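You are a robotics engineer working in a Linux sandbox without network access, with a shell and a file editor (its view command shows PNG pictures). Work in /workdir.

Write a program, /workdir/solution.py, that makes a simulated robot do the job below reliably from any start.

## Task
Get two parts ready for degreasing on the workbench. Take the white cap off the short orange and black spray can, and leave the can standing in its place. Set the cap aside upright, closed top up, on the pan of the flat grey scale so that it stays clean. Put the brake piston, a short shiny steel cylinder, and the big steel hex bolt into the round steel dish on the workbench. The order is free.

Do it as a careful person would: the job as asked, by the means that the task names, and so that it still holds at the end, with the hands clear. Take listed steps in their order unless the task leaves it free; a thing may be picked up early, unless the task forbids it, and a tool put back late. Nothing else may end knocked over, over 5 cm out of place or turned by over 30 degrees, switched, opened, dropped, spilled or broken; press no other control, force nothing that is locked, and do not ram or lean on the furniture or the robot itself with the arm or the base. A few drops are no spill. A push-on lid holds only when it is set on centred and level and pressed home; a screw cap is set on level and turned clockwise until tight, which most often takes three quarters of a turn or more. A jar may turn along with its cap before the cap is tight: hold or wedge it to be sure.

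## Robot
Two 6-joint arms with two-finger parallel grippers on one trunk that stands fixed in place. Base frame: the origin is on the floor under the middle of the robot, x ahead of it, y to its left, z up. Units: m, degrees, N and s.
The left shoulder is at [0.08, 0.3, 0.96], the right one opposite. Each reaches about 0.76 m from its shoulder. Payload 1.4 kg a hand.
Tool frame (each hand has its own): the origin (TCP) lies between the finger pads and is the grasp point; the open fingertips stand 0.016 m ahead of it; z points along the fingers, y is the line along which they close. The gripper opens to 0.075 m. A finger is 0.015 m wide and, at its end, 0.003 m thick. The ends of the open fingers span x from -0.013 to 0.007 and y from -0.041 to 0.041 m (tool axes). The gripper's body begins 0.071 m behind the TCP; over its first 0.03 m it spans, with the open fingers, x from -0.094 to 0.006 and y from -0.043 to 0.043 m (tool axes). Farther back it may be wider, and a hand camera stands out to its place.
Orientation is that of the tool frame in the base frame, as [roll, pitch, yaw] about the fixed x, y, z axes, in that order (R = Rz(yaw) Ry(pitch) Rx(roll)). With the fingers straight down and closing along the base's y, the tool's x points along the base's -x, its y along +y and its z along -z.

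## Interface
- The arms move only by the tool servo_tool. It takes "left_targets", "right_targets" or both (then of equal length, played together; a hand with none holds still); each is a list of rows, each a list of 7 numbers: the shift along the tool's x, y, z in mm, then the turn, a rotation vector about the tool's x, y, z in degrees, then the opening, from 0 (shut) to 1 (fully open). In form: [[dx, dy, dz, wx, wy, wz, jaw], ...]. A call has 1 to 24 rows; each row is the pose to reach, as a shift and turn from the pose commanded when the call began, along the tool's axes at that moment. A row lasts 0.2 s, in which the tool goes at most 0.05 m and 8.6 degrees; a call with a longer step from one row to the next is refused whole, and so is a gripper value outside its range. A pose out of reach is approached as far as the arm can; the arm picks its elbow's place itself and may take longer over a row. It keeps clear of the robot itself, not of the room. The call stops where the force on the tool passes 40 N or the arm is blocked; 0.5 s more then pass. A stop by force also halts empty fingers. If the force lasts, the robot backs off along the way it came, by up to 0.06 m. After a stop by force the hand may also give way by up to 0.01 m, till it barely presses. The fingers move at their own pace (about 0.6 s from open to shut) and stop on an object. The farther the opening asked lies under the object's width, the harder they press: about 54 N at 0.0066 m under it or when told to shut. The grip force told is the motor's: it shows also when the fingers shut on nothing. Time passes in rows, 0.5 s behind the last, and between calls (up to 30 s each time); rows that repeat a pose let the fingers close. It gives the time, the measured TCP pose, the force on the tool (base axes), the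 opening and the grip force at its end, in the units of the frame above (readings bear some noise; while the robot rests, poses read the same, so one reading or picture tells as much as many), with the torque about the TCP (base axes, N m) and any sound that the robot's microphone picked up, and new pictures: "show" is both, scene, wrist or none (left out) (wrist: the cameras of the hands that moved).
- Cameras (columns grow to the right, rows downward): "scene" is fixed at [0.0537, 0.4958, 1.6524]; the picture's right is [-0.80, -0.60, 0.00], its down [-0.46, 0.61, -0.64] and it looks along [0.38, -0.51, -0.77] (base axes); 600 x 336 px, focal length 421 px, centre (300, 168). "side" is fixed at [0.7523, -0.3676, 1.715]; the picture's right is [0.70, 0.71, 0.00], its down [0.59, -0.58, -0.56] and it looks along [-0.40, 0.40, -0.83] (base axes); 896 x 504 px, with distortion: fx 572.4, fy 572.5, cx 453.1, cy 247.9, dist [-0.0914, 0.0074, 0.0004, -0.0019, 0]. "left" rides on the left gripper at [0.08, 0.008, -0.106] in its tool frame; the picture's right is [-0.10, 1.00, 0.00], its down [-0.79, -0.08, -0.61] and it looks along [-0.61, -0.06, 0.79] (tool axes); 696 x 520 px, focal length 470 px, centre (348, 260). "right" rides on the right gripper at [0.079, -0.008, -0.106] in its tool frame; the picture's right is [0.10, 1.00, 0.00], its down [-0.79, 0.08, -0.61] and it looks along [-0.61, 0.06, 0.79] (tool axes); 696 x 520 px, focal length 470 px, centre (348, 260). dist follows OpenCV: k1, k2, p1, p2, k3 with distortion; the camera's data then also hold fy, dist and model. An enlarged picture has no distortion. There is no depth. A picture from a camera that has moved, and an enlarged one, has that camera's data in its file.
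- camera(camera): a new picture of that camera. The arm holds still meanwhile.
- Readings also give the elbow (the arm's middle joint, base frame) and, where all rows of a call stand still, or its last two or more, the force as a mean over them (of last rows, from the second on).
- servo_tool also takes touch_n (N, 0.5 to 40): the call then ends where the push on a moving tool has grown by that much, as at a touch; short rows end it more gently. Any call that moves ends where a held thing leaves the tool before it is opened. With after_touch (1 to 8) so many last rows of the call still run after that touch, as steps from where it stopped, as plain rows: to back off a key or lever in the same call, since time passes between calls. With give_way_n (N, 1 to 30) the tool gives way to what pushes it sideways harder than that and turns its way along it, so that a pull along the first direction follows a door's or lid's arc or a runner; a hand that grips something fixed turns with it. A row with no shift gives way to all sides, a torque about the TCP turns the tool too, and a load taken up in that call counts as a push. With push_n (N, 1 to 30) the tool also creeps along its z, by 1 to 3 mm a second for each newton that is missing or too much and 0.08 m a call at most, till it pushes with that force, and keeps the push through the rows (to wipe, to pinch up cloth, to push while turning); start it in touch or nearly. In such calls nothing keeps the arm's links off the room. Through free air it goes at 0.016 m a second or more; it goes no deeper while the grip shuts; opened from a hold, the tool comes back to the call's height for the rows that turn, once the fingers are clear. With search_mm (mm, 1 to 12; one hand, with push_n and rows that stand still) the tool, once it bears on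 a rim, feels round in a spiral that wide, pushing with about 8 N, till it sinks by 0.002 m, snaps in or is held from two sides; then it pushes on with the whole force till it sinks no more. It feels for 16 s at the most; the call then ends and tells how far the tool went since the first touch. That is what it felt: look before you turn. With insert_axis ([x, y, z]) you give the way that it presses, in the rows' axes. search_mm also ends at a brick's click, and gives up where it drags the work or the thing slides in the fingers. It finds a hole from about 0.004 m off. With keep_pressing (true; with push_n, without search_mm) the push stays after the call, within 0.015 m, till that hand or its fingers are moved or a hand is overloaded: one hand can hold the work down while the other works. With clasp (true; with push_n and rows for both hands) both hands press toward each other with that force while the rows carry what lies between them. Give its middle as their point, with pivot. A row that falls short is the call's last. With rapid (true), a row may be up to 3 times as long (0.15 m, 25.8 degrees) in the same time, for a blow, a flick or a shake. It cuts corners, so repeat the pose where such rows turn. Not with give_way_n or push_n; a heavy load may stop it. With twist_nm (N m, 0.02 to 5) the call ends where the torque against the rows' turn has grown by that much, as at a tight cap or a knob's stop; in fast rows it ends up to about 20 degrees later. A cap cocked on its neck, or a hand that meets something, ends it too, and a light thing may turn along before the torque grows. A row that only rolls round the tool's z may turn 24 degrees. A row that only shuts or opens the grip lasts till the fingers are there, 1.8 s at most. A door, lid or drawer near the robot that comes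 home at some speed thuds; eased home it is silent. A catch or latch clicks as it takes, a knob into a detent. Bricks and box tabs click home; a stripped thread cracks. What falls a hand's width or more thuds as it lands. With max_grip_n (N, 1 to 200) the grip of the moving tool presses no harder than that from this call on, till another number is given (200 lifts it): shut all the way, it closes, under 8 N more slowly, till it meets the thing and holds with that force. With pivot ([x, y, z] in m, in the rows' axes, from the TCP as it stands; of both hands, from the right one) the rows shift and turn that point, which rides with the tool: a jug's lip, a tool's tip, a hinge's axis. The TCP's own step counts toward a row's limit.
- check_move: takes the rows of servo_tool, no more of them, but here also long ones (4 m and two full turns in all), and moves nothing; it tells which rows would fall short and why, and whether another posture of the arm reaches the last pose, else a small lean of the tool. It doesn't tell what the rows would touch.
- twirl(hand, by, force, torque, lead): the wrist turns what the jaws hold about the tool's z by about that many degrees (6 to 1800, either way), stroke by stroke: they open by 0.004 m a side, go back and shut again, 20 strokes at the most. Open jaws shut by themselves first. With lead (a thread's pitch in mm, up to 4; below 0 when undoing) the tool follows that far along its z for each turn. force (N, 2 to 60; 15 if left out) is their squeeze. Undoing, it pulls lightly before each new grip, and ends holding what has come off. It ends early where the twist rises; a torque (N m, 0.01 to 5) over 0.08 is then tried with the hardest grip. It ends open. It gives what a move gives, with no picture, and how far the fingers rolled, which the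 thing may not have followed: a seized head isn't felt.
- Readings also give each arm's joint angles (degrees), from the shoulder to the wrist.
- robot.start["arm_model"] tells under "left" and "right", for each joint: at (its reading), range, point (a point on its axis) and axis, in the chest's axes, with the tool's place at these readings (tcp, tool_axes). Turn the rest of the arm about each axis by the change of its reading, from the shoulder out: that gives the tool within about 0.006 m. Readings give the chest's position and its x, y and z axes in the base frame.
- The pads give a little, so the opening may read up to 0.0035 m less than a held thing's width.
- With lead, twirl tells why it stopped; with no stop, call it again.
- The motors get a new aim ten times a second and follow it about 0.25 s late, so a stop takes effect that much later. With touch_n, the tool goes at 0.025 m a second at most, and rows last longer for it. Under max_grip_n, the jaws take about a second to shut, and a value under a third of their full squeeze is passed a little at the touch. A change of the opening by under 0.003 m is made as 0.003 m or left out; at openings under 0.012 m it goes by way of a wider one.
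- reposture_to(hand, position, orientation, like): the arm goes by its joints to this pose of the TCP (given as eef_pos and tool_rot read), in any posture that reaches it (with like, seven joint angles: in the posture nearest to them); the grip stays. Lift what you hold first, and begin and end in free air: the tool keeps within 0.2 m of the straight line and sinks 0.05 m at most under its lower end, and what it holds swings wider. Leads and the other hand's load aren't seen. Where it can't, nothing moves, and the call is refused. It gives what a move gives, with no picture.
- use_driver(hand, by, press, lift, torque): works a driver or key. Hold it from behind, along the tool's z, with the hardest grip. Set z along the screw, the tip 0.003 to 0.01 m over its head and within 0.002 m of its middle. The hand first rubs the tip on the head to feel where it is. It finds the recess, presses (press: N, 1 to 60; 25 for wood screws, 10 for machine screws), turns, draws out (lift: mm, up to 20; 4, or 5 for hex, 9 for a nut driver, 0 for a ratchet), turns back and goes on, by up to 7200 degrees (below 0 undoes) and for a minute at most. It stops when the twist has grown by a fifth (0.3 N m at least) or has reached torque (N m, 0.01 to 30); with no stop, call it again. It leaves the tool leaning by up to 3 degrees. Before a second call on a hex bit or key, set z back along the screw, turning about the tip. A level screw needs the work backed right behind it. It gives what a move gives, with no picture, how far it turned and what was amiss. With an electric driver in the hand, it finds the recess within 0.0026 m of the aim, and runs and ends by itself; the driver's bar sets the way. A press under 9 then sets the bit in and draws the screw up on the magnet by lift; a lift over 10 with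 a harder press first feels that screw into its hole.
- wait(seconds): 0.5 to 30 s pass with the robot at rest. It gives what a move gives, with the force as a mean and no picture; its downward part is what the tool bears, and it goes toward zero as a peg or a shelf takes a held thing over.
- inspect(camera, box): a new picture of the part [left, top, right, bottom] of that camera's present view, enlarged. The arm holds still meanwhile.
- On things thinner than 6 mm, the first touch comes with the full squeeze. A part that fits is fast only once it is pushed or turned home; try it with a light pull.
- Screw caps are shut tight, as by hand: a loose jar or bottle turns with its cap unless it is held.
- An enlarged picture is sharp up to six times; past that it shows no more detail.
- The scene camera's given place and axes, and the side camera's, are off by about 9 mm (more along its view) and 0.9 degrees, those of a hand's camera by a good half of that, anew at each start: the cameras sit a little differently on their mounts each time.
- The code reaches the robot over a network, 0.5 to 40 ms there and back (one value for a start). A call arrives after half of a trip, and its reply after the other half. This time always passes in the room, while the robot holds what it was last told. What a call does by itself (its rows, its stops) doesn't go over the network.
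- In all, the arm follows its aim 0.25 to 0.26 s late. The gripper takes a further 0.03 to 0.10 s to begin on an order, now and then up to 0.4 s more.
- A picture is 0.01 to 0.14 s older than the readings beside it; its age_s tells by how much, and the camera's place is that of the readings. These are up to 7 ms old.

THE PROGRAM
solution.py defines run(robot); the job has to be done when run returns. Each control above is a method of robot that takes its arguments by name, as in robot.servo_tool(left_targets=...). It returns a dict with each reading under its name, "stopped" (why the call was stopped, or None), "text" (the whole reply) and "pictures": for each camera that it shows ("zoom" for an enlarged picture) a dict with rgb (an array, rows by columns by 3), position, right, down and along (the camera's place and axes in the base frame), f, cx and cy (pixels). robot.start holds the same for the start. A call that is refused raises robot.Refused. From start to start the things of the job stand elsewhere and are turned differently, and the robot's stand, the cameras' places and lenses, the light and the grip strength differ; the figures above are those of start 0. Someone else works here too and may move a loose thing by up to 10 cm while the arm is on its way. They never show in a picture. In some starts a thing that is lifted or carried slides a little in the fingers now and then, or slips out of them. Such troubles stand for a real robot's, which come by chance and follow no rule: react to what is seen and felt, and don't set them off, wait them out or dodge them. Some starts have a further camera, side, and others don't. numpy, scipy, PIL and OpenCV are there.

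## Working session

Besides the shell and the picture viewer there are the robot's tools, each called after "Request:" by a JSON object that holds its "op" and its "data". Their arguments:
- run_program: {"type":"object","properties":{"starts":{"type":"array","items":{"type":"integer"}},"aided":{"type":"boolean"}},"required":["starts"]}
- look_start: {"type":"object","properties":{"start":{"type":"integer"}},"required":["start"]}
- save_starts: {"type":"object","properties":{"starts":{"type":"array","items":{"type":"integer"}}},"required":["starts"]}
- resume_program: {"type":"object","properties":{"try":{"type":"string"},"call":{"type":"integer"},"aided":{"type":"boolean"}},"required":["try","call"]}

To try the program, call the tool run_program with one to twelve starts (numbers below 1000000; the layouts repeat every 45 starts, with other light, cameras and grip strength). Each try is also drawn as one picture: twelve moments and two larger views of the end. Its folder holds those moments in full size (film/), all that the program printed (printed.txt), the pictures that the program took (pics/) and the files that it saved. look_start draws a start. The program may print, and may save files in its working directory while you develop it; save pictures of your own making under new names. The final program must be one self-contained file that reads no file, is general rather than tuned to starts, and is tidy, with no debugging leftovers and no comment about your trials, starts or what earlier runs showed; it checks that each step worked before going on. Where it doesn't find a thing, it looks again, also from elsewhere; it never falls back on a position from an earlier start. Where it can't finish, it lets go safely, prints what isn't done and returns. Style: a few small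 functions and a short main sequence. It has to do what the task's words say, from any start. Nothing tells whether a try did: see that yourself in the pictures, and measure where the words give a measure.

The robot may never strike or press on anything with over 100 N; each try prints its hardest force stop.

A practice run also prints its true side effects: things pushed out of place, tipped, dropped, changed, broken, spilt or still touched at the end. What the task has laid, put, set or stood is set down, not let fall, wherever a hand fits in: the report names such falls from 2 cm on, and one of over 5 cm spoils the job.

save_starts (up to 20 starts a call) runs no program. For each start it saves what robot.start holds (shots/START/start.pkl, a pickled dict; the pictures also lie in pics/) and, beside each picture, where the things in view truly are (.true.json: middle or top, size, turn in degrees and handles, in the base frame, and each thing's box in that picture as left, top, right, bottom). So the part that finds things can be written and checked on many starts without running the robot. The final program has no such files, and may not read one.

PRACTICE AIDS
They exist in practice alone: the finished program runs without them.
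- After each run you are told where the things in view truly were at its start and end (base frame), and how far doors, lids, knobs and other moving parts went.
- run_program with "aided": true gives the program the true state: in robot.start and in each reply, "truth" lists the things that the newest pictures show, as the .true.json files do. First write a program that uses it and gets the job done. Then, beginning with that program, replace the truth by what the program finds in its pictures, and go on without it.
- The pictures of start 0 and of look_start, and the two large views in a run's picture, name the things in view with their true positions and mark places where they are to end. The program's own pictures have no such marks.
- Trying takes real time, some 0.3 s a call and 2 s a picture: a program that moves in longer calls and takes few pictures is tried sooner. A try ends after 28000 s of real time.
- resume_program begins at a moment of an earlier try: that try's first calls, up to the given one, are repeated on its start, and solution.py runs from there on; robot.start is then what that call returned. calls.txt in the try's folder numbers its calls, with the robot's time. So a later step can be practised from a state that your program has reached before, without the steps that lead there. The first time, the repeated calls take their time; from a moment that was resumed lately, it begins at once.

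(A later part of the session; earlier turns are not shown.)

```bash
cd /workdir/dev; cat mk.sh; wc -l src/*.py; cat src/a_geom.py src/b_view.py
```

```text
#!/bin/bash
cd /workdir/dev/src; cat [a-f]_*.py $1 > /workdir/solution.py; cd /workdir; python -c "import solution"
  135 src/a_geom.py
  122 src/b_view.py
  147 src/c_find.py
  215 src/d_arm.py
  155 src/e_shop.py
  309 src/f_job.py
   66 src/z_dev.py
 1149 total
"""Spray cap onto the scale; brake piston and hex bolt into the steel dish.

The hands are calibrated against the scene camera by the grain of the bench top.
Things are found by matching their shapes in several views, and are looked at
again before every grip and set-down. Poses are 4 x 4 matrices in the base frame.
A spot is a thing's (x, y, z of its foot, yaw). Lengths are metres.
"""
from functools import cached_property

import cv2
import numpy as np
from scipy.optimize import least_squares
from scipy.spatial.transform import Rotation

BENCH = 0.85
FULL_OPENING = 0.075
UPPER_ARM, FOREARM = 0.264, 0.2522
JOINT_LOW = np.radians([-140, -85, -30, -72, -86, -116])
JOINT_HIGH = np.radians([140, 115, 158, 100, 86, 116])
RANDOM = np.random.default_rng(0)


class Trouble(Exception):
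    """A step did not work; the hands withdraw and the bench is looked over again."""


# ---------------------------------------------------------------- geometry

def grid(*axes):
    return np.stack(np.meshgrid(*axes, indexing="ij"), -1).reshape(-1, len(axes))


def shift(x, y, z):
    pose = np.tile(np.eye(4), np.broadcast(x, y, z).shape + (1, 1))
    pose[..., 0, 3], pose[..., 1, 3], pose[..., 2, 3] = x, y, z
    return pose


def turn(axis, angle):
    i, j = (axis + 1) % 3, (axis + 2) % 3
    pose = np.tile(np.eye(4), np.shape(angle) + (1, 1))
    pose[..., i, i] = pose[..., j, j] = np.cos(angle)
    pose[..., j, i], pose[..., i, j] = np.sin(angle), -np.sin(angle)
    return pose


def frame(position, rotation):
    pose = shift(*position)
    pose[:3, :3] = rotation.as_matrix()
    return pose


def twist(six):
    return frame(six[:3], Rotation.from_rotvec(six[3:]))


def place(pose, points):
    """Points given in the axes of one pose, or of many, in the base frame."""
    return points @ np.swapaxes(pose[..., :3, :3], -1, -2) + pose[..., None, :3, 3]


def aim(point, heading, tilt, roll=0.0):
    """Tool pose with the fingers `tilt` degrees up from straight down."""
    return (shift(*np.moveaxis(point, -1, 0)) @ turn(2, np.radians(heading))
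            @ turn(1, np.radians(180 - tilt)) @ turn(2, np.radians(roll)))


def raised(pose, up, back=0.0):
    """The pose moved up, and back along its fingers."""
    return shift(0, 0, up) @ pose @ shift(0, 0, -back)


def links(base, q):
    """Elbow, wrist and tool poses at the joint angles q."""
    q = np.moveaxis(q, -1, 0)
    shoulder = shift(*base) @ turn(2, q[0]) @ shift(0.02, 0, 0) @ turn(1, q[1])
    elbow = shoulder @ shift(0, 0, UPPER_ARM) @ turn(1, q[2])
    wrist = elbow @ shift(0, 0, FOREARM) @ turn(1, q[3])
    flange = wrist @ shift(0, 0, 0.074) @ turn(0, q[4]) @ turn(2, q[5])
    return elbow, wrist, flange @ shift(0.044, 0, 0.1663)


def joints(base, tool):
    """Joint angles for tool poses, and the reach that is left to spare."""
    x, y, z = np.moveaxis((tool @ shift(-0.044, 0, -0.1663))[..., :3, 3] - base, -1, 0)
    yaw = np.arctan2(y, x)
    m = turn(2, -yaw) @ tool
    pitch = np.arctan2(m[..., 0, 2], m[..., 2, 2]) % (2 * np.pi)
    out, up = np.hypot(x, y) - 0.02 - 0.074 * np.sin(pitch), z - 0.074 * np.cos(pitch)
    cosine = (out ** 2 + up ** 2 - UPPER_ARM ** 2 - FOREARM ** 2) / (2 * UPPER_ARM * FOREARM)
    bend = np.arccos(np.clip(cosine, -1, 1))
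    lean = np.arctan2(out, up) - np.arctan2(FOREARM * np.sin(bend), UPPER_ARM + FOREARM * np.cos(bend))
    q = [yaw, lean, bend, pitch - lean - bend, np.arcsin(np.clip(-m[..., 1, 2], -1, 1)),
         np.arctan2(m[..., 1, 0], m[..., 1, 1])]
    return np.stack(q, -1), UPPER_ARM + FOREARM - np.hypot(out, up)


def ball_gaps(balls, others):
    """For each ball (x, y, z, radius), the gap to the nearest of the others."""
    a, b = np.float32(balls), np.float32(others)
    squares = ((a[..., :3] ** 2).sum(-1)[..., None] + (b[..., :3] ** 2).sum(-1)[..., None, :]
               - 2 * a[..., :3] @ np.swapaxes(b[..., :3], -1, -2))
    return (np.sqrt(abs(squares)) - b[..., None, :, 3]).min(-1) - a[..., 3]


def drum_gaps(balls, drums):
    """For each ball, the gap to the nearest upright drum (x, y, bottom, top, bore, radius)."""
    x, y, z, size = np.float32(np.moveaxis(balls, -1, 0))
    gaps = np.ones_like(x)
    for centre_x, centre_y, _, top, bore, radius in drums:
        off = np.hypot(x - centre_x, y - centre_y)
        out, up = np.maximum(off - radius, bore - off), z - top
        gaps = np.minimum(gaps, np.where((out > 0) & (up > 0), np.hypot(out, up), np.maximum(out, up)) - size)
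    return gaps


def minimise(cost, *ranges, count):
    """The values within the ranges that cost least; cost takes an array for each of them."""
    low, high = np.transpose(ranges)
    trials = RANDOM.uniform(low, high, (count, len(ranges)))
    for spread in (0.15, 0.08, 0.04, 0.02):
        best = trials[np.argsort(cost(*trials.T))[:count // 40]]
        kin = np.repeat(best, 12, 0)
        trials = np.r_[best, np.clip(kin + RANDOM.normal(0, spread, kin.shape) * (high - low), low, high)]
    return trials[cost(*trials.T).argmin()]


def plan(margins, *ranges, count=2400):
    """Values that make all the margins good (1 is ample, 0 is none), and the least margin."""
    def cost(*values):
        short = np.maximum(1 - np.array(margins(*values)), 0)
        return (short ** 2 + 10 * np.maximum(short - 0.8, 0)).sum(0)

    values = minimise(cost, *ranges, count=count)
    return values, min(margins(*values))


# ---------------------------------------------------------------- pictures

MAP_CORNER, MAP_CELL, MAP_SIZE = np.array([0.25, -0.6]), 0.001, (650, 1200)


def blur(image, sigma):
    return cv2.GaussianBlur(image, (0, 0), sigma)


def camera_pose(picture):
    axes = np.transpose([picture["right"], picture["down"], picture["along"]])
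    return frame(picture["position"], Rotation.from_matrix(axes))


def lens_of(picture):
    return np.array([[picture["f"], 0, picture["cx"] - 0.5], [0, picture["f"], picture["cy"] - 0.5], [0, 0, 1]])


def on_bench(pose, rays):
    """Where rays, given in the axes of a camera at this pose, meet the bench."""
    rays = rays @ pose[:3, :3].T
    return pose[:3, 3] + rays * (BENCH - pose[2, 3]) / np.minimum(rays[:, 2:], -1e-6)


class View:
    """A picture, the pose of its camera, and which of its pixels are free to use."""

    def __init__(self, picture, pose):
        self.rgb, self.lens, self.pose = picture["rgb"], lens_of(picture), pose
        self.free = np.pad(np.ones(np.subtract(self.rgb.shape[:2], 2), np.uint8), 1)

    def rays(self, points):
        return (points - self.pose[:3, 3]) @ self.pose[:3, :3]

    def project(self, points):
        seen = self.rays(points) @ self.lens.T
        return seen[..., :2] / np.maximum(seen[..., 2:], 1e-3)

    def pixels(self, seen):
        """Row and column indices of projected points; those outside fall on the border."""
        return tuple(np.clip(seen[..., 1 - k] + 0.5, 0, self.free.shape[k] - 1).astype(int) for k in (0, 1))

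    def hide_balls(self, balls):
        for centre, depth, radius in zip(self.project(balls[:, :3]), self.rays(balls[:, :3])[:, 2], balls[:, 3]):
            if depth > 1.5 * radius:
                cv2.circle(self.free, tuple(centre.astype(int)), int(radius * self.lens[0, 0] / depth), 0, -1)
        return self

    def hide_drums(self, drums):
        for x, y, bottom, top, _, radius in drums:
            angle, z = grid(np.arange(24) * np.pi / 12, [bottom, top]).T
            rims = np.c_[x + radius * np.cos(angle), y + radius * np.sin(angle), z]
            rims = rims[self.rays(rims)[:, 2] > 0.01]
            if len(rims):
                cv2.fillConvexPoly(self.free, cv2.convexHull(np.int32(self.project(rims))), 0)

    @cached_property
    def edges(self):
        """Broad and sharp edge directions, as complex numbers of twice the angle."""
        light = np.log(self.rgb + np.float32(0.1 * self.rgb.mean() + 2))
        fields = []
        for sigma, faint, rivals in ((1.3, 0.012, 1), (0.9, 0.02, 7)):
            gx, gy = (cv2.Sobel(blur(light, sigma), -1, dx, 1 - dx, scale=1 / 8) for dx in (1, 0))
            xx, xy, yy = (blur((a * b).mean(2), sigma) for a, b in ((gx, gx), (gx, gy), (gy, gy)))
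            fields.append((yy - xx - 2j * xy) / (cv2.dilate(xx + yy, np.ones((rivals, rivals))) + faint ** 2))
        return fields

    @cached_property
    def colours(self):
        """How well each pixel answers to a few descriptions, from 0 to 1; plain is like its surroundings."""
        def tone(rgb):
            red, green, blue = np.moveaxis(np.log(rgb + np.float32(4)), -1, 0)
            return np.stack([(red - green) / 0.1, (red - blue) / 0.17, green / 0.5], -1)

        here = tone(blur(self.rgb, 1))
        around = tone(cv2.resize(cv2.medianBlur(self.rgb[::4, ::4].copy(), 41), self.free.shape[::-1]))
        plain = np.exp(-np.sum((here - around) ** 2, -1))
        wood = (abs(here[..., 0] - 1.7) < 2) & (abs(here[..., 1] - 3) < 2.5) & (here[..., 2] > 6.6)
        redness, warmth, light = np.moveaxis(here - np.median(here[wood] if wood.any() else here[0], 0), -1, 0)
        maps = {"plain": plain, "odd": 1 - plain, "orange": np.minimum(redness, warmth) - 1, "green": -redness - 1,
                "dark": -2 * light, "pale": np.minimum(light + 1.5, 1.5 - warmth)}
        return {name: np.clip(values, 0, 1) for name, values in maps.items()}

    def grain(self):
        """Map of the bench's fine pattern at unit contrast, zero off the wood; columns run along x."""
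        cells = np.c_[np.eye(3, 2) * MAP_CELL, np.r_[MAP_CORNER, BENCH] - self.pose[:3, 3]]
        warp = self.lens @ self.pose[:3, :3].T @ cells
        top = np.float32(cv2.warpPerspective(self.rgb, warp, MAP_SIZE, flags=cv2.WARP_INVERSE_MAP | cv2.INTER_LINEAR))
        rows, columns = np.ogrid[:MAP_SIZE[1], :MAP_SIZE[0]]
        top[warp[2, 0] * columns + warp[2, 1] * rows + warp[2, 2] <= 0] = 0
        red, green, blue = np.log(np.moveaxis(blur(top, 1.5), 2, 0) + 4)
        wood = (abs(red - green - 0.17) < 0.22) & (abs(green - blue - 0.33) < 0.28) & (green > 3.5)
        light = np.log(top.mean(2) + 8)
        band = blur(light, 1) - blur(light, 4)
        return band / np.sqrt(blur(band ** 2, 6) + 1e-5) * cv2.erode(np.uint8(wood), np.ones((5, 5)))


def map_points(cells):
    return np.c_[MAP_CORNER + MAP_CELL * cells, np.full(len(cells), BENCH)]


def match_grain(view, reference, reach, half=20):
    """Bench points as the view has them, and where the reference map has them."""
    pattern, eye = view.grain(), view.pose[:3, 3]
    cells = grid(*(range(half, size - half, 24) for size in MAP_SIZE))
    pairs = []
    for u, v in cells[np.linalg.norm(map_points(cells) - eye, axis=1) < 3 * (eye[2] - BENCH)]:
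        patch = pattern[v - half:v + half + 1, u - half:u + half + 1]
        if (patch != 0).mean() < 0.75:
            continue
        left, top = max(0, u - half - reach), max(0, v - half - reach)
        window = reference[top:v + half + reach + 1, left:u + half + reach + 1]
        _, best, _, (du, dv) = cv2.minMaxLoc(cv2.matchTemplate(window, patch, cv2.TM_CCORR))
        if best > 0.2 * patch.size:
            pairs.append([[u, v], [left + half + du, top + half + dv]])
    pairs = np.float32(pairs).reshape(-1, 2, 2)
    if len(pairs) >= 8:
        agree = cv2.findHomography(pairs[:, 0], pairs[:, 1], cv2.RANSAC, 2.5, maxIters=4000)[1]
        pairs = pairs[agree.ravel() > 0]
    return map_points(pairs[:, 0]), map_points(pairs[:, 1])
```

```bash
cd /workdir/dev; cat src/c_find.py src/d_arm.py
```

```text
# ---------------------------------------------------------------- shapes

def arc(along, radius, count, span=150):
    """Points and tangents on a ring about the axis, centred on the side that faces the camera."""
    angle = np.radians(span) * ((np.arange(count) + 0.5) / count - 0.5)
    sin, cos = np.sin(angle), np.cos(angle)
    return np.c_[radius * sin, -radius * cos, np.full(count, along), cos, sin, 0 * sin]


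def line(start, end, count):
    run = np.subtract(end, start)
    return np.c_[np.linspace(start, end, count), np.tile(run / np.linalg.norm(run), (count, 1))]


def flanks(start, end, radius, count):
    return np.concatenate([line([x, 0, start], [x, 0, end], count) for x in (radius, -radius)])


def rectangle(near, far, half, z, count):
    corners = np.array([[near, -half, z], [far, -half, z], [far, half, z], [near, half, z]])
    sides = zip(corners, np.roll(corners, 1, 0))
    return np.concatenate([line(0.9 * a + 0.1 * b, 0.1 * a + 0.9 * b, count) for a, b in sides])


class Shape:
    """A thing's edges, colours and bulk in its own axes.

    Round things have their axis along z; `lying` is the height of that axis where it is level.
    A match counts from the score `least` on, and a view counts in full from `detail` pixels a metre on.
    """

    def __init__(self, outline, colours=(), bulk=(), least=0.4, detail=1000, turns=(0,), lying=None, boxy=False):
        self.parts = [(name, np.concatenate(rows)) for name, *rows in [("outline", *outline), *colours]]
        self.bulk, self.least, self.detail = np.array(bulk), least, detail
        self.turns, self.lying, self.boxy = np.radians(turns), lying, boxy

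    def drums(self, spot):
        """The upright drums that enclose the thing; bulk holds their x, y, height, bore and radius."""
        centres = place(shift(*spot[:3]) @ turn(2, spot[3]), self.bulk[:, :3] * [1, 1, 0])
        return np.c_[centres, spot[2] + self.bulk[:, 2], self.bulk[:, 3:]]

    def frames(self, spots, eye):
        """The shape's axes at the spots; a round shape turns its -y side to the eye."""
        frames = shift(*(spots[:, :3] + [0, 0, self.lying or 0]).T) @ turn(2, spots[:, 3])
        if not self.boxy:
            axis = frames[:, :3, 0 if self.lying else 2].copy()
            side = np.cross(frames[:, :3, 3] - eye, axis)
            side /= np.linalg.norm(side, axis=1, keepdims=True)
            frames[:, :3, :3] = np.stack([side, np.cross(axis, side), axis], -1)
        return frames

    def evidence(self, view, spots, sharp=False):
        """For each part and spot: the agreement with the view, and the share that is in sight."""
        frames = np.linalg.inv(view.pose) @ self.frames(spots, view.pose[:3, 3])
        to_picture, found = np.float32(view.lens @ frames[:, :3]), []
        for name, rows in self.parts:
            points = to_picture[..., :3] @ np.float32(rows[:, :3].T) + to_picture[..., 3:]
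            seen = points[:, :2] / np.maximum(points[:, 2:], 1e-3)
            where = view.pixels(np.moveaxis(seen, 1, -1))
            if name == "outline":
                tangents = to_picture[..., :3] @ np.float32(rows[:, 3:].T)
                run = tangents[:, :2] - seen * tangents[:, 2:]
                run = run[:, 0] - 1j * run[:, 1]
                match = (view.edges[sharp][where] * run ** 2).real / (abs(run) ** 2 + 1e-9)
            else:
                match = view.colours[name][where]
            found.append([(match * view.free[where]).mean(1), view.free[where].mean(1)])
        detail = view.lens[0, 0] / np.linalg.norm(frames[:, :3, 3], axis=1)
        return np.array(found) * np.minimum(detail / self.detail, 1) ** 3 * np.clip(3 * found[0][1] - 0.6, 0, 1)

    def sight(self, views, spot):
        return sum(self.evidence(view, spot[None])[0, 1, 0] for view in views)

    def score(self, views, spots, sharp=False):
        """Edge agreement over all the views, marked down where the colours are wrong."""
        match, sight = np.moveaxis(sum(self.evidence(view, spots, sharp) for view in views), 1, 0)
        colours = (match[1:] + 0.04) / (sight[1:] + 0.1)
        return match[0] / (sight[0] + 0.15) * np.minimum(0.2 + 1.2 * colours, 1).prod(0)

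    def refine(self, views, spot, reach=0.005, rise=0.0):
        """Score and place of the best match close to the spot."""
        swing = (len(self.turns) > 1) / abs(self.parts[0][1][:, :3]).max()
        for step, spans in ((0.0012, (reach, reach, rise, 0.005 * bool(swing))),
                            (0.0005, 0.0015 * np.array([1, 1, bool(rise), bool(swing)]))):
            steps = grid(*(np.arange(-int(span / step), int(span / step) + 1) for span in spans))
            spots = spot + steps * step * [1, 1, 1, swing]
            spot = spots[self.score(views, spots, sharp=step < 0.001).argmax()]
        return self.score(views, spot[None])[0], spot

    def search(self, views, places):
        """Score and place of the best match at any of the places (x, y, z); each view proposes some."""
        best = 0.0, np.r_[places[0], 0]
        for view in views:
            shown = places[view.free[view.pixels(view.project(places))] > 0]
            spots = np.c_[np.repeat(shown, len(self.turns), 0), np.tile(self.turns, len(shown))]
            if not len(spots):
                continue
            scores = np.concatenate([self.score([view], some) for some in np.array_split(spots, 1 + len(spots) // 20000)])
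            for _ in range(6):
                proposed = spots[scores.argmax()]
                scores[np.linalg.norm(spots[:, :2] - proposed[:2], axis=1) < 0.02] = -1
                best = max(best, self.refine(views, proposed), key=lambda match: match[0])
            if best[0] > self.least + 0.12:
                break
        return best


SHAPES = {
    "can": Shape([flanks(0.01, 0.122, 0.033, 12), arc(0.128, 0.033, 12), arc(0.002, 0.033, 8)],
                 [("orange", arc(0.122, 0.033, 8, 120))], [(0, 0, 0.176, -1, 0.034)], least=0.36),
    "tall can": Shape([flanks(0.01, 0.27, 0.0325, 14), *(arc(z, 0.0325, 8) for z in (0.002, 0.044, 0.282))],
                      [("green", *(arc(z, 0.0325, 5, 120) for z in (0.06, 0.11, 0.19, 0.27)))],
                      [(0, 0, 0.32, -1, 0.04)], least=0.3),
    "scale": Shape([rectangle(-0.072, 0.072, 0.075, 0.033, 6), rectangle(-0.125, 0.075, 0.08, 0.029, 6)],
                   [("dark", line([-0.119, -0.07, 0.029], [-0.119, 0.07, 0.029], 8))],
                   [(x, y, 0.033, -1, 0.045) for x in (-0.09, -0.025, 0.04) for y in (-0.045, 0, 0.045)],
                   least=0.45, turns=range(-12, 13, 3), boxy=True),
    "dish": Shape([arc(0.042, 0.074, 40, 360)], [], [(0, 0, 0.044, -1, 0.076)], least=0.48),
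    "cap": Shape([arc(0.0445, 0.0318, 20, 360), flanks(0.005, 0.038, 0.033, 5), arc(0, 0.033, 10)],
                 [("pale", arc(0.02, 0.033, 6, 100), arc(0.046, 0.02, 6, 360))], [(0, 0, 0.046, -1, 0.034)]),
    "piston": Shape([arc(0.03, 0.0167, 24, 360), flanks(0.008, 0.026, 0.017, 3), arc(0, 0.017, 4, 120)],
                    [("odd", arc(0.03, 0.013, 8, 360)), ("plain", flanks(0.005, 0.03, 0.026, 4))],
                    [(0, 0, 0.03, -1, 0.017)], least=0.44, detail=1200),
    "bolt": Shape([flanks(-0.012, 0.026, 0.005, 7), arc(0.03, 0.005, 3), arc(-0.0205, 0.0122, 10, 300),
                   arc(-0.03, 0.008, 3, 120)],
                  [("odd", flanks(-0.015, 0.026, 0.0025, 6)), ("odd", flanks(-0.027, -0.021, 0.007, 3)),
                   ("plain", flanks(-0.003, 0.032, 0.014, 4), flanks(-0.042, -0.048, 0.003, 2)),
                   ("plain", flanks(0.039, 0.047, 0.002, 3))],
                  [(-0.023, 0, 0.018, -1, 0.012), *((x, 0, 0.013, -1, 0.007) for x in (-0.006, 0.004, 0.014, 0.024))],
                  least=0.27, detail=1400, turns=range(0, 360, 12), lying=0.008),
}
DISH_WALL = np.array([(0, 0, 0, 0.042, 0.068, 0.076), (0, 0, 0, 0.027, 0.062, 0.07)])
CAPPED_CAN = Shape([flanks(0.06, 0.168, 0.033, 16), arc(0.128, 0.033, 14), arc(0.1745, 0.0318, 14)],
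                   [("orange", arc(0.122, 0.033, 8, 120))])
OPEN_FINGERS = Shape([line(np.multiply(start, [1, side, 1]), np.multiply(end, [1, side, 1]), count) / ([1000] * 3 + [1] * 3)
                      for side in (1, -1) for start, end, count in (
                          ((5, 37.5, 14.5), (-4, 37.5, 14.5), 4), ((-6, 37.5, 13), (-19, 37.5, -2.3), 5),
                          ((7, 40.2, 11.5), (7, 43.5, -8.5), 6), ((7, 45, -13), (7, 50.5, -28), 3),
                          ((6.5, 38, 14.5), (6.5, 39.3, 14.5), 2))], boxy=True)


def camera_mount(pictures, given):
    """The hand camera's pose on the tool, corrected by where the open fingers show in its pictures."""
    view = View({**pictures[0], "rgb": np.float32(np.mean([picture["rgb"] for picture in pictures], 0))}, given)
    return shift(*-OPEN_FINGERS.refine([view], np.zeros(4), reach=0.014, rise=0.014)[1][:3]) @ given


# ---------------------------------------------------------------- arms

def chains(*rows):
    """Balls (x, y, z, radius) from rows of (first ball, last ball, count) in millimetres."""
    return np.concatenate([np.linspace(*row) for row in rows]) / 1000


FINGER = chains(([1, 2, 10, 6], [-5, 12, -52, 14], 6), ([-10, 4, -1, 8], [-50, 11, -46, 14], 5),
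                ([-28, 12, -55, 14], [-83, 11, -60, 13], 4))
PALM = chains(*(([-8, y, -74, 15], [-80, y, -74, 15], 4) for y in (-28, 0, 28)),
              ([-46, 0, -100, 33], [-44, 0, -170, 31], 3), ([-5, 0, -120, 7], [60, 0, -120, 7], 6))
WRIST = chains(([0, 0, 0, 45], [-60, 0, 74, 45], 3))
LOWER_ARM = chains(([-20, 0, 0, 60], [-20, 0, 210, 50], 5))
NO_LOAD = np.zeros((0, 4))


def step_sizes(origin, poses):
    """Shift (mm) and turn (degrees) from origin to each pose, in the origin's axes."""
    relative = np.linalg.inv(origin) @ poses
    return np.c_[relative[:, :3, 3] * 1000, Rotation.from_matrix(relative[:, :3, :3]).as_rotvec(degrees=True)]


class Arm:
    """One arm, moved in true poses: its readings are corrected by the calibration."""

    def __init__(self, robot, readings, name, side):
        self.robot, self.readings, self.name, self.side = robot, readings, name, side
        self.base = np.array([0.06, 0.3 * side, 0.96])
        self.opening, self.load = FULL_OPENING, NO_LOAD
        self.grasp = None               # the hand's height above the load's foot, and its tilt
        self.error = np.zeros(15)       # joint offsets, base shift, tool twist
        self.mount = np.linalg.inv(self.reading()) @ camera_pose(robot.start["pictures"][name])

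    def width(self):
        return self.readings[f"{self.name}_grip_width"]

    def reading(self):
        spin = Rotation.from_euler("xyz", self.readings[f"{self.name}_tool_rot"], degrees=True)
        return frame(self.readings[f"{self.name}_eef_pos"], spin)

    def true(self, readings, error=None):
        error = self.error if error is None else error
        return links(self.base + error[6:9], joints(self.base, readings)[0] + error[:6])[2] @ twist(error[9:])

    def pose(self):
        return self.true(self.reading())

    def joints(self, poses):
        """Joint readings at true poses, and the reach that is left to spare."""
        q, spare = joints(self.base + self.error[6:9], poses @ np.linalg.inv(twist(self.error[9:])))
        return q - self.error[:6], spare

    def slack(self, poses):
        """How far the poses lie within the arm's reach and its joints' ranges, as a length."""
        q, spare = self.joints(poses)
        return np.minimum(spare, 0.1 * np.minimum(q - JOINT_LOW, JOINT_HIGH - q).min(-1))

    def bearing(self, point):
        return np.degrees(np.arctan2(point[..., 1] - self.base[1], point[..., 0] - self.base[0]))

    def polar(self, radius, bearing, z, heading, tilt):
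        """Tool pose about the shoulder; the angles count toward the robot's middle."""
        angle = np.radians(-self.side * bearing)
        point = np.r_[self.base[:2] + radius * np.array([np.cos(angle), np.sin(angle)]), z]
        return aim(point, -self.side * heading, tilt)

    def balls(self, poses=None, opening=None):
        """The balls that make up the arm and its load, the fingers first."""
        poses = self.pose() if poses is None else poses
        half = np.multiply.outer(self.width() if opening is None else opening, [0, 0.5, 0, 0])[..., None, :]
        elbow, wrist, _ = links(self.base, joints(self.base, poses)[0])
        rest = np.r_[self.load, PALM, [[0.086, 0.008 * self.side, -0.117, 0.015]]]
        parts = ((poses, FINGER + half), (poses, (FINGER + half) * [1, -1, 1, 1]), (poses, rest),
                 (wrist, WRIST), (elbow, LOWER_ARM))
        centres = np.concatenate([place(pose, part[..., :3]) for pose, part in parts], -2)
        radii = np.r_[FINGER, FINGER, rest, WRIST, LOWER_ARM][:, 3:]
        return np.concatenate([centres, np.broadcast_to(radii, centres[..., :1].shape)], -1)

    def swing(self, start, goal, count):
        """Poses from start to goal, with all the joints turning evenly."""
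        part = np.linspace(0, 1, count + 1)[1:, None]
        q = self.joints(start)[0][..., None, :] * (1 - part) + self.joints(goal)[0][..., None, :] * part
        return self.true(links(self.base, q)[2])

    def way(self, start, goal, count=300):
        """Poses from start to goal: straight if they are near, else by the joints."""
        step = step_sizes(start, goal[None])[0]
        if np.linalg.norm(step[:3]) > 90 or np.linalg.norm(step[3:]) > 20:
            return self.swing(start, goal, count)
        parts = np.linspace(0, 1, count + 1)[1:, None] * step
        poses = shift(*parts[:, :3].T / 1000)
        poses[:, :3, :3] = Rotation.from_rotvec(parts[:, 3:], degrees=True).as_matrix()
        return start @ poses

    def move(self, *goals, pace=1.0, **options):
        """Go smoothly through the goals; returns why the arm was stopped, if it was."""
        stops = [self.pose(), *goals]
        path = np.concatenate([stops[:1], *(self.way(a, b) for a, b in zip(stops, stops[1:]))])
        path = links(self.base, self.joints(path)[0])[2]
        steps = step_sizes(path[:-1], path[1:])
        length = np.cumsum(np.maximum(np.linalg.norm(steps[:, :3], axis=1) / 38,
                                      np.linalg.norm(steps[:, 3:], axis=1) / 6.5)) / pace
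        ease = (1 - np.cos(np.linspace(0, np.pi, int(length[-1] * 1.4) + 2)[1:-1])) / 2
        path = np.r_[[self.reading()], path[1:][np.r_[np.searchsorted(length, ease * length[-1]), -1]]]
        for first in range(0, len(path) - 1, 24):
            stopped = self.send(step_sizes(path[first], path[first + 1:first + 25]), **options)
            if stopped:
                return stopped

    def send(self, steps, **options):
        rows = [[*map(float, step), float(np.clip(self.opening / FULL_OPENING, 0, 1))] for step in steps]
        self.readings.update(self.robot.servo_tool(**{f"{self.name}_targets": rows}, **options))
        return self.readings["stopped"]

    def reach(self, *goals, pace=1.0, within=0.02):
        """Go through the goals, then creep up to the last one; `within` may differ along the tool's axes."""
        for _ in range(7):
            stopped = self.move(*goals, pace=pace)
            if stopped:
                raise Trouble(f"the {self.name} hand was stopped: {stopped}")
            goals = goals[-1:]
            if np.all(abs(np.linalg.solve(self.pose(), goals[0])[:3, 3]) < within):
                break

    def lower(self, pose):
        """Sink to the pose, or until something bears the hand; the soft joints keep that push light."""
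        for _ in range(3):
            if self.pose()[2, 3] > pose[2, 3] + 0.001:
                self.move(raised(pose, -0.002), pace=0.25)

    def holds(self):
        return self.opening == 0 and self.width() > 0.004

    def grip(self, opening, **options):
        self.opening = opening
        self.send(np.zeros((2, 6)), **options)
        return self.width()

    def shot(self):
        return self.robot.camera(camera=self.name)["pictures"][self.name], self.reading(), self.width()

    def view(self, picture, reading, width):
        pose = self.true(reading)
        return View(picture, pose @ self.mount).hide_balls(self.balls(pose, width))


class Eyes:
    """The scene camera, and the calibration of both hands against it."""

    def __init__(self, robot, arms):
        self.robot, self.arms = robot, arms
        self.plain = robot.start["pictures"]["scene"]
        self.size = np.array(self.plain["rgb"].shape[1::-1])
        self.given, self.error = camera_pose(self.plain), np.zeros(6)
        self.reference, self.pattern, self.samples = None, None, {arm: [] for arm in arms}

    def view(self, picture):
        view = View(picture, self.given @ twist(self.error))
        return view.hide_balls(np.concatenate([arm.balls() for arm in self.arms]))

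    def part(self, corner):
        box = [int(value) for value in (*corner, *(corner + self.size // 3))]
        return self.robot.inspect(camera="scene", box=box)["pictures"]["zoom"]

    def close_up(self, point):
        centre = View(self.plain, self.given @ twist(self.error)).project(point)
        return self.view(self.part(np.clip(centre - self.size // 6, 0, self.size - self.size // 3).astype(int)))

    def whole(self):
        """The scene camera's whole picture, put together from enlarged parts."""
        whole = {key: self.plain[key] * 3 for key in ("f", "cx", "cy")}
        whole["rgb"] = np.zeros((*self.size[::-1] * 3, 3), np.uint8)
        for corner in grid(range(3), range(3)) * (self.size // 3):
            part, (left, top), (width, height) = self.part(corner), corner * 3, self.size // 3 * 3
            warp = np.array([[1, 0, -left], [0, 1, -top], [0, 0, 1]]) @ lens_of(whole) @ np.linalg.inv(lens_of(part))
            whole["rgb"][top:top + height, left:left + width] = cv2.warpPerspective(
                part["rgb"], warp, (int(width), int(height)), borderMode=cv2.BORDER_REPLICATE)
        if self.reference is None:
            self.reference = View(whole, self.given)
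            self.pattern = self.reference.grain()
        return whole

    def register(self, arm, shot):
        """Refine the calibration by a hand's picture, if enough of its grain is recognised."""
        fresh = not self.samples[arm]
        for nudge in np.radians(np.r_[[[0, 0, 0]], np.eye(3), -np.eye(3)] * 4)[:7 if fresh else 1]:
            view = arm.view(*shot)
            view.pose = view.pose @ twist(np.r_[0, 0, 0, nudge])
            here, there = match_grain(view, self.pattern, 60 if fresh else 35)
            if len(here) >= (30 if fresh else 18):
                some = np.linspace(0, len(here) - 1, min(len(here), 50)).astype(int)
                self.samples[arm].append((shot[1], view.rays(here[some]), self.reference.rays(there[some])))
                return self.adjust()

    def adjust(self):
        """Fit the errors of the scene camera and both arms to all the matched grain."""
        arm_spread = [0.01, 0.01, 0.015, 0.05, 0.04, 0.03] + [0.012] * 3 + [0.002] * 3 + [0.01, 0.01, 0.04]
        spread = np.r_[[0.006] * 3, [0.009] * 3, arm_spread, arm_spread]

        def misfit(scaled):
            scene, *errors = np.split(scaled * spread, [6, 21])
            gaps, scene = [scaled], self.given @ twist(scene)
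            for arm, error in zip(self.arms, errors):
                readings = np.reshape([sample[0] for sample in self.samples[arm]], (-1, 4, 4))
                for pose, (_, here, there) in zip(arm.true(readings, error) @ arm.mount, self.samples[arm]):
                    points = on_bench(pose, here)
                    scatter = 0.001 + np.sum((points - pose[:3, 3]) ** 2, 1, keepdims=True) / (pose[2, 3] - BENCH) / 150
                    gaps.append(((points - on_bench(scene, there))[:, :2] / scatter).ravel())
            return np.concatenate(gaps)

        now = np.concatenate([self.error, *(arm.error for arm in self.arms)]) / spread
        fit = least_squares(misfit, now, max_nfev=8)
        self.error, self.arms[0].error, self.arms[1].error = np.split(fit.x * spread, [6, 21])
```

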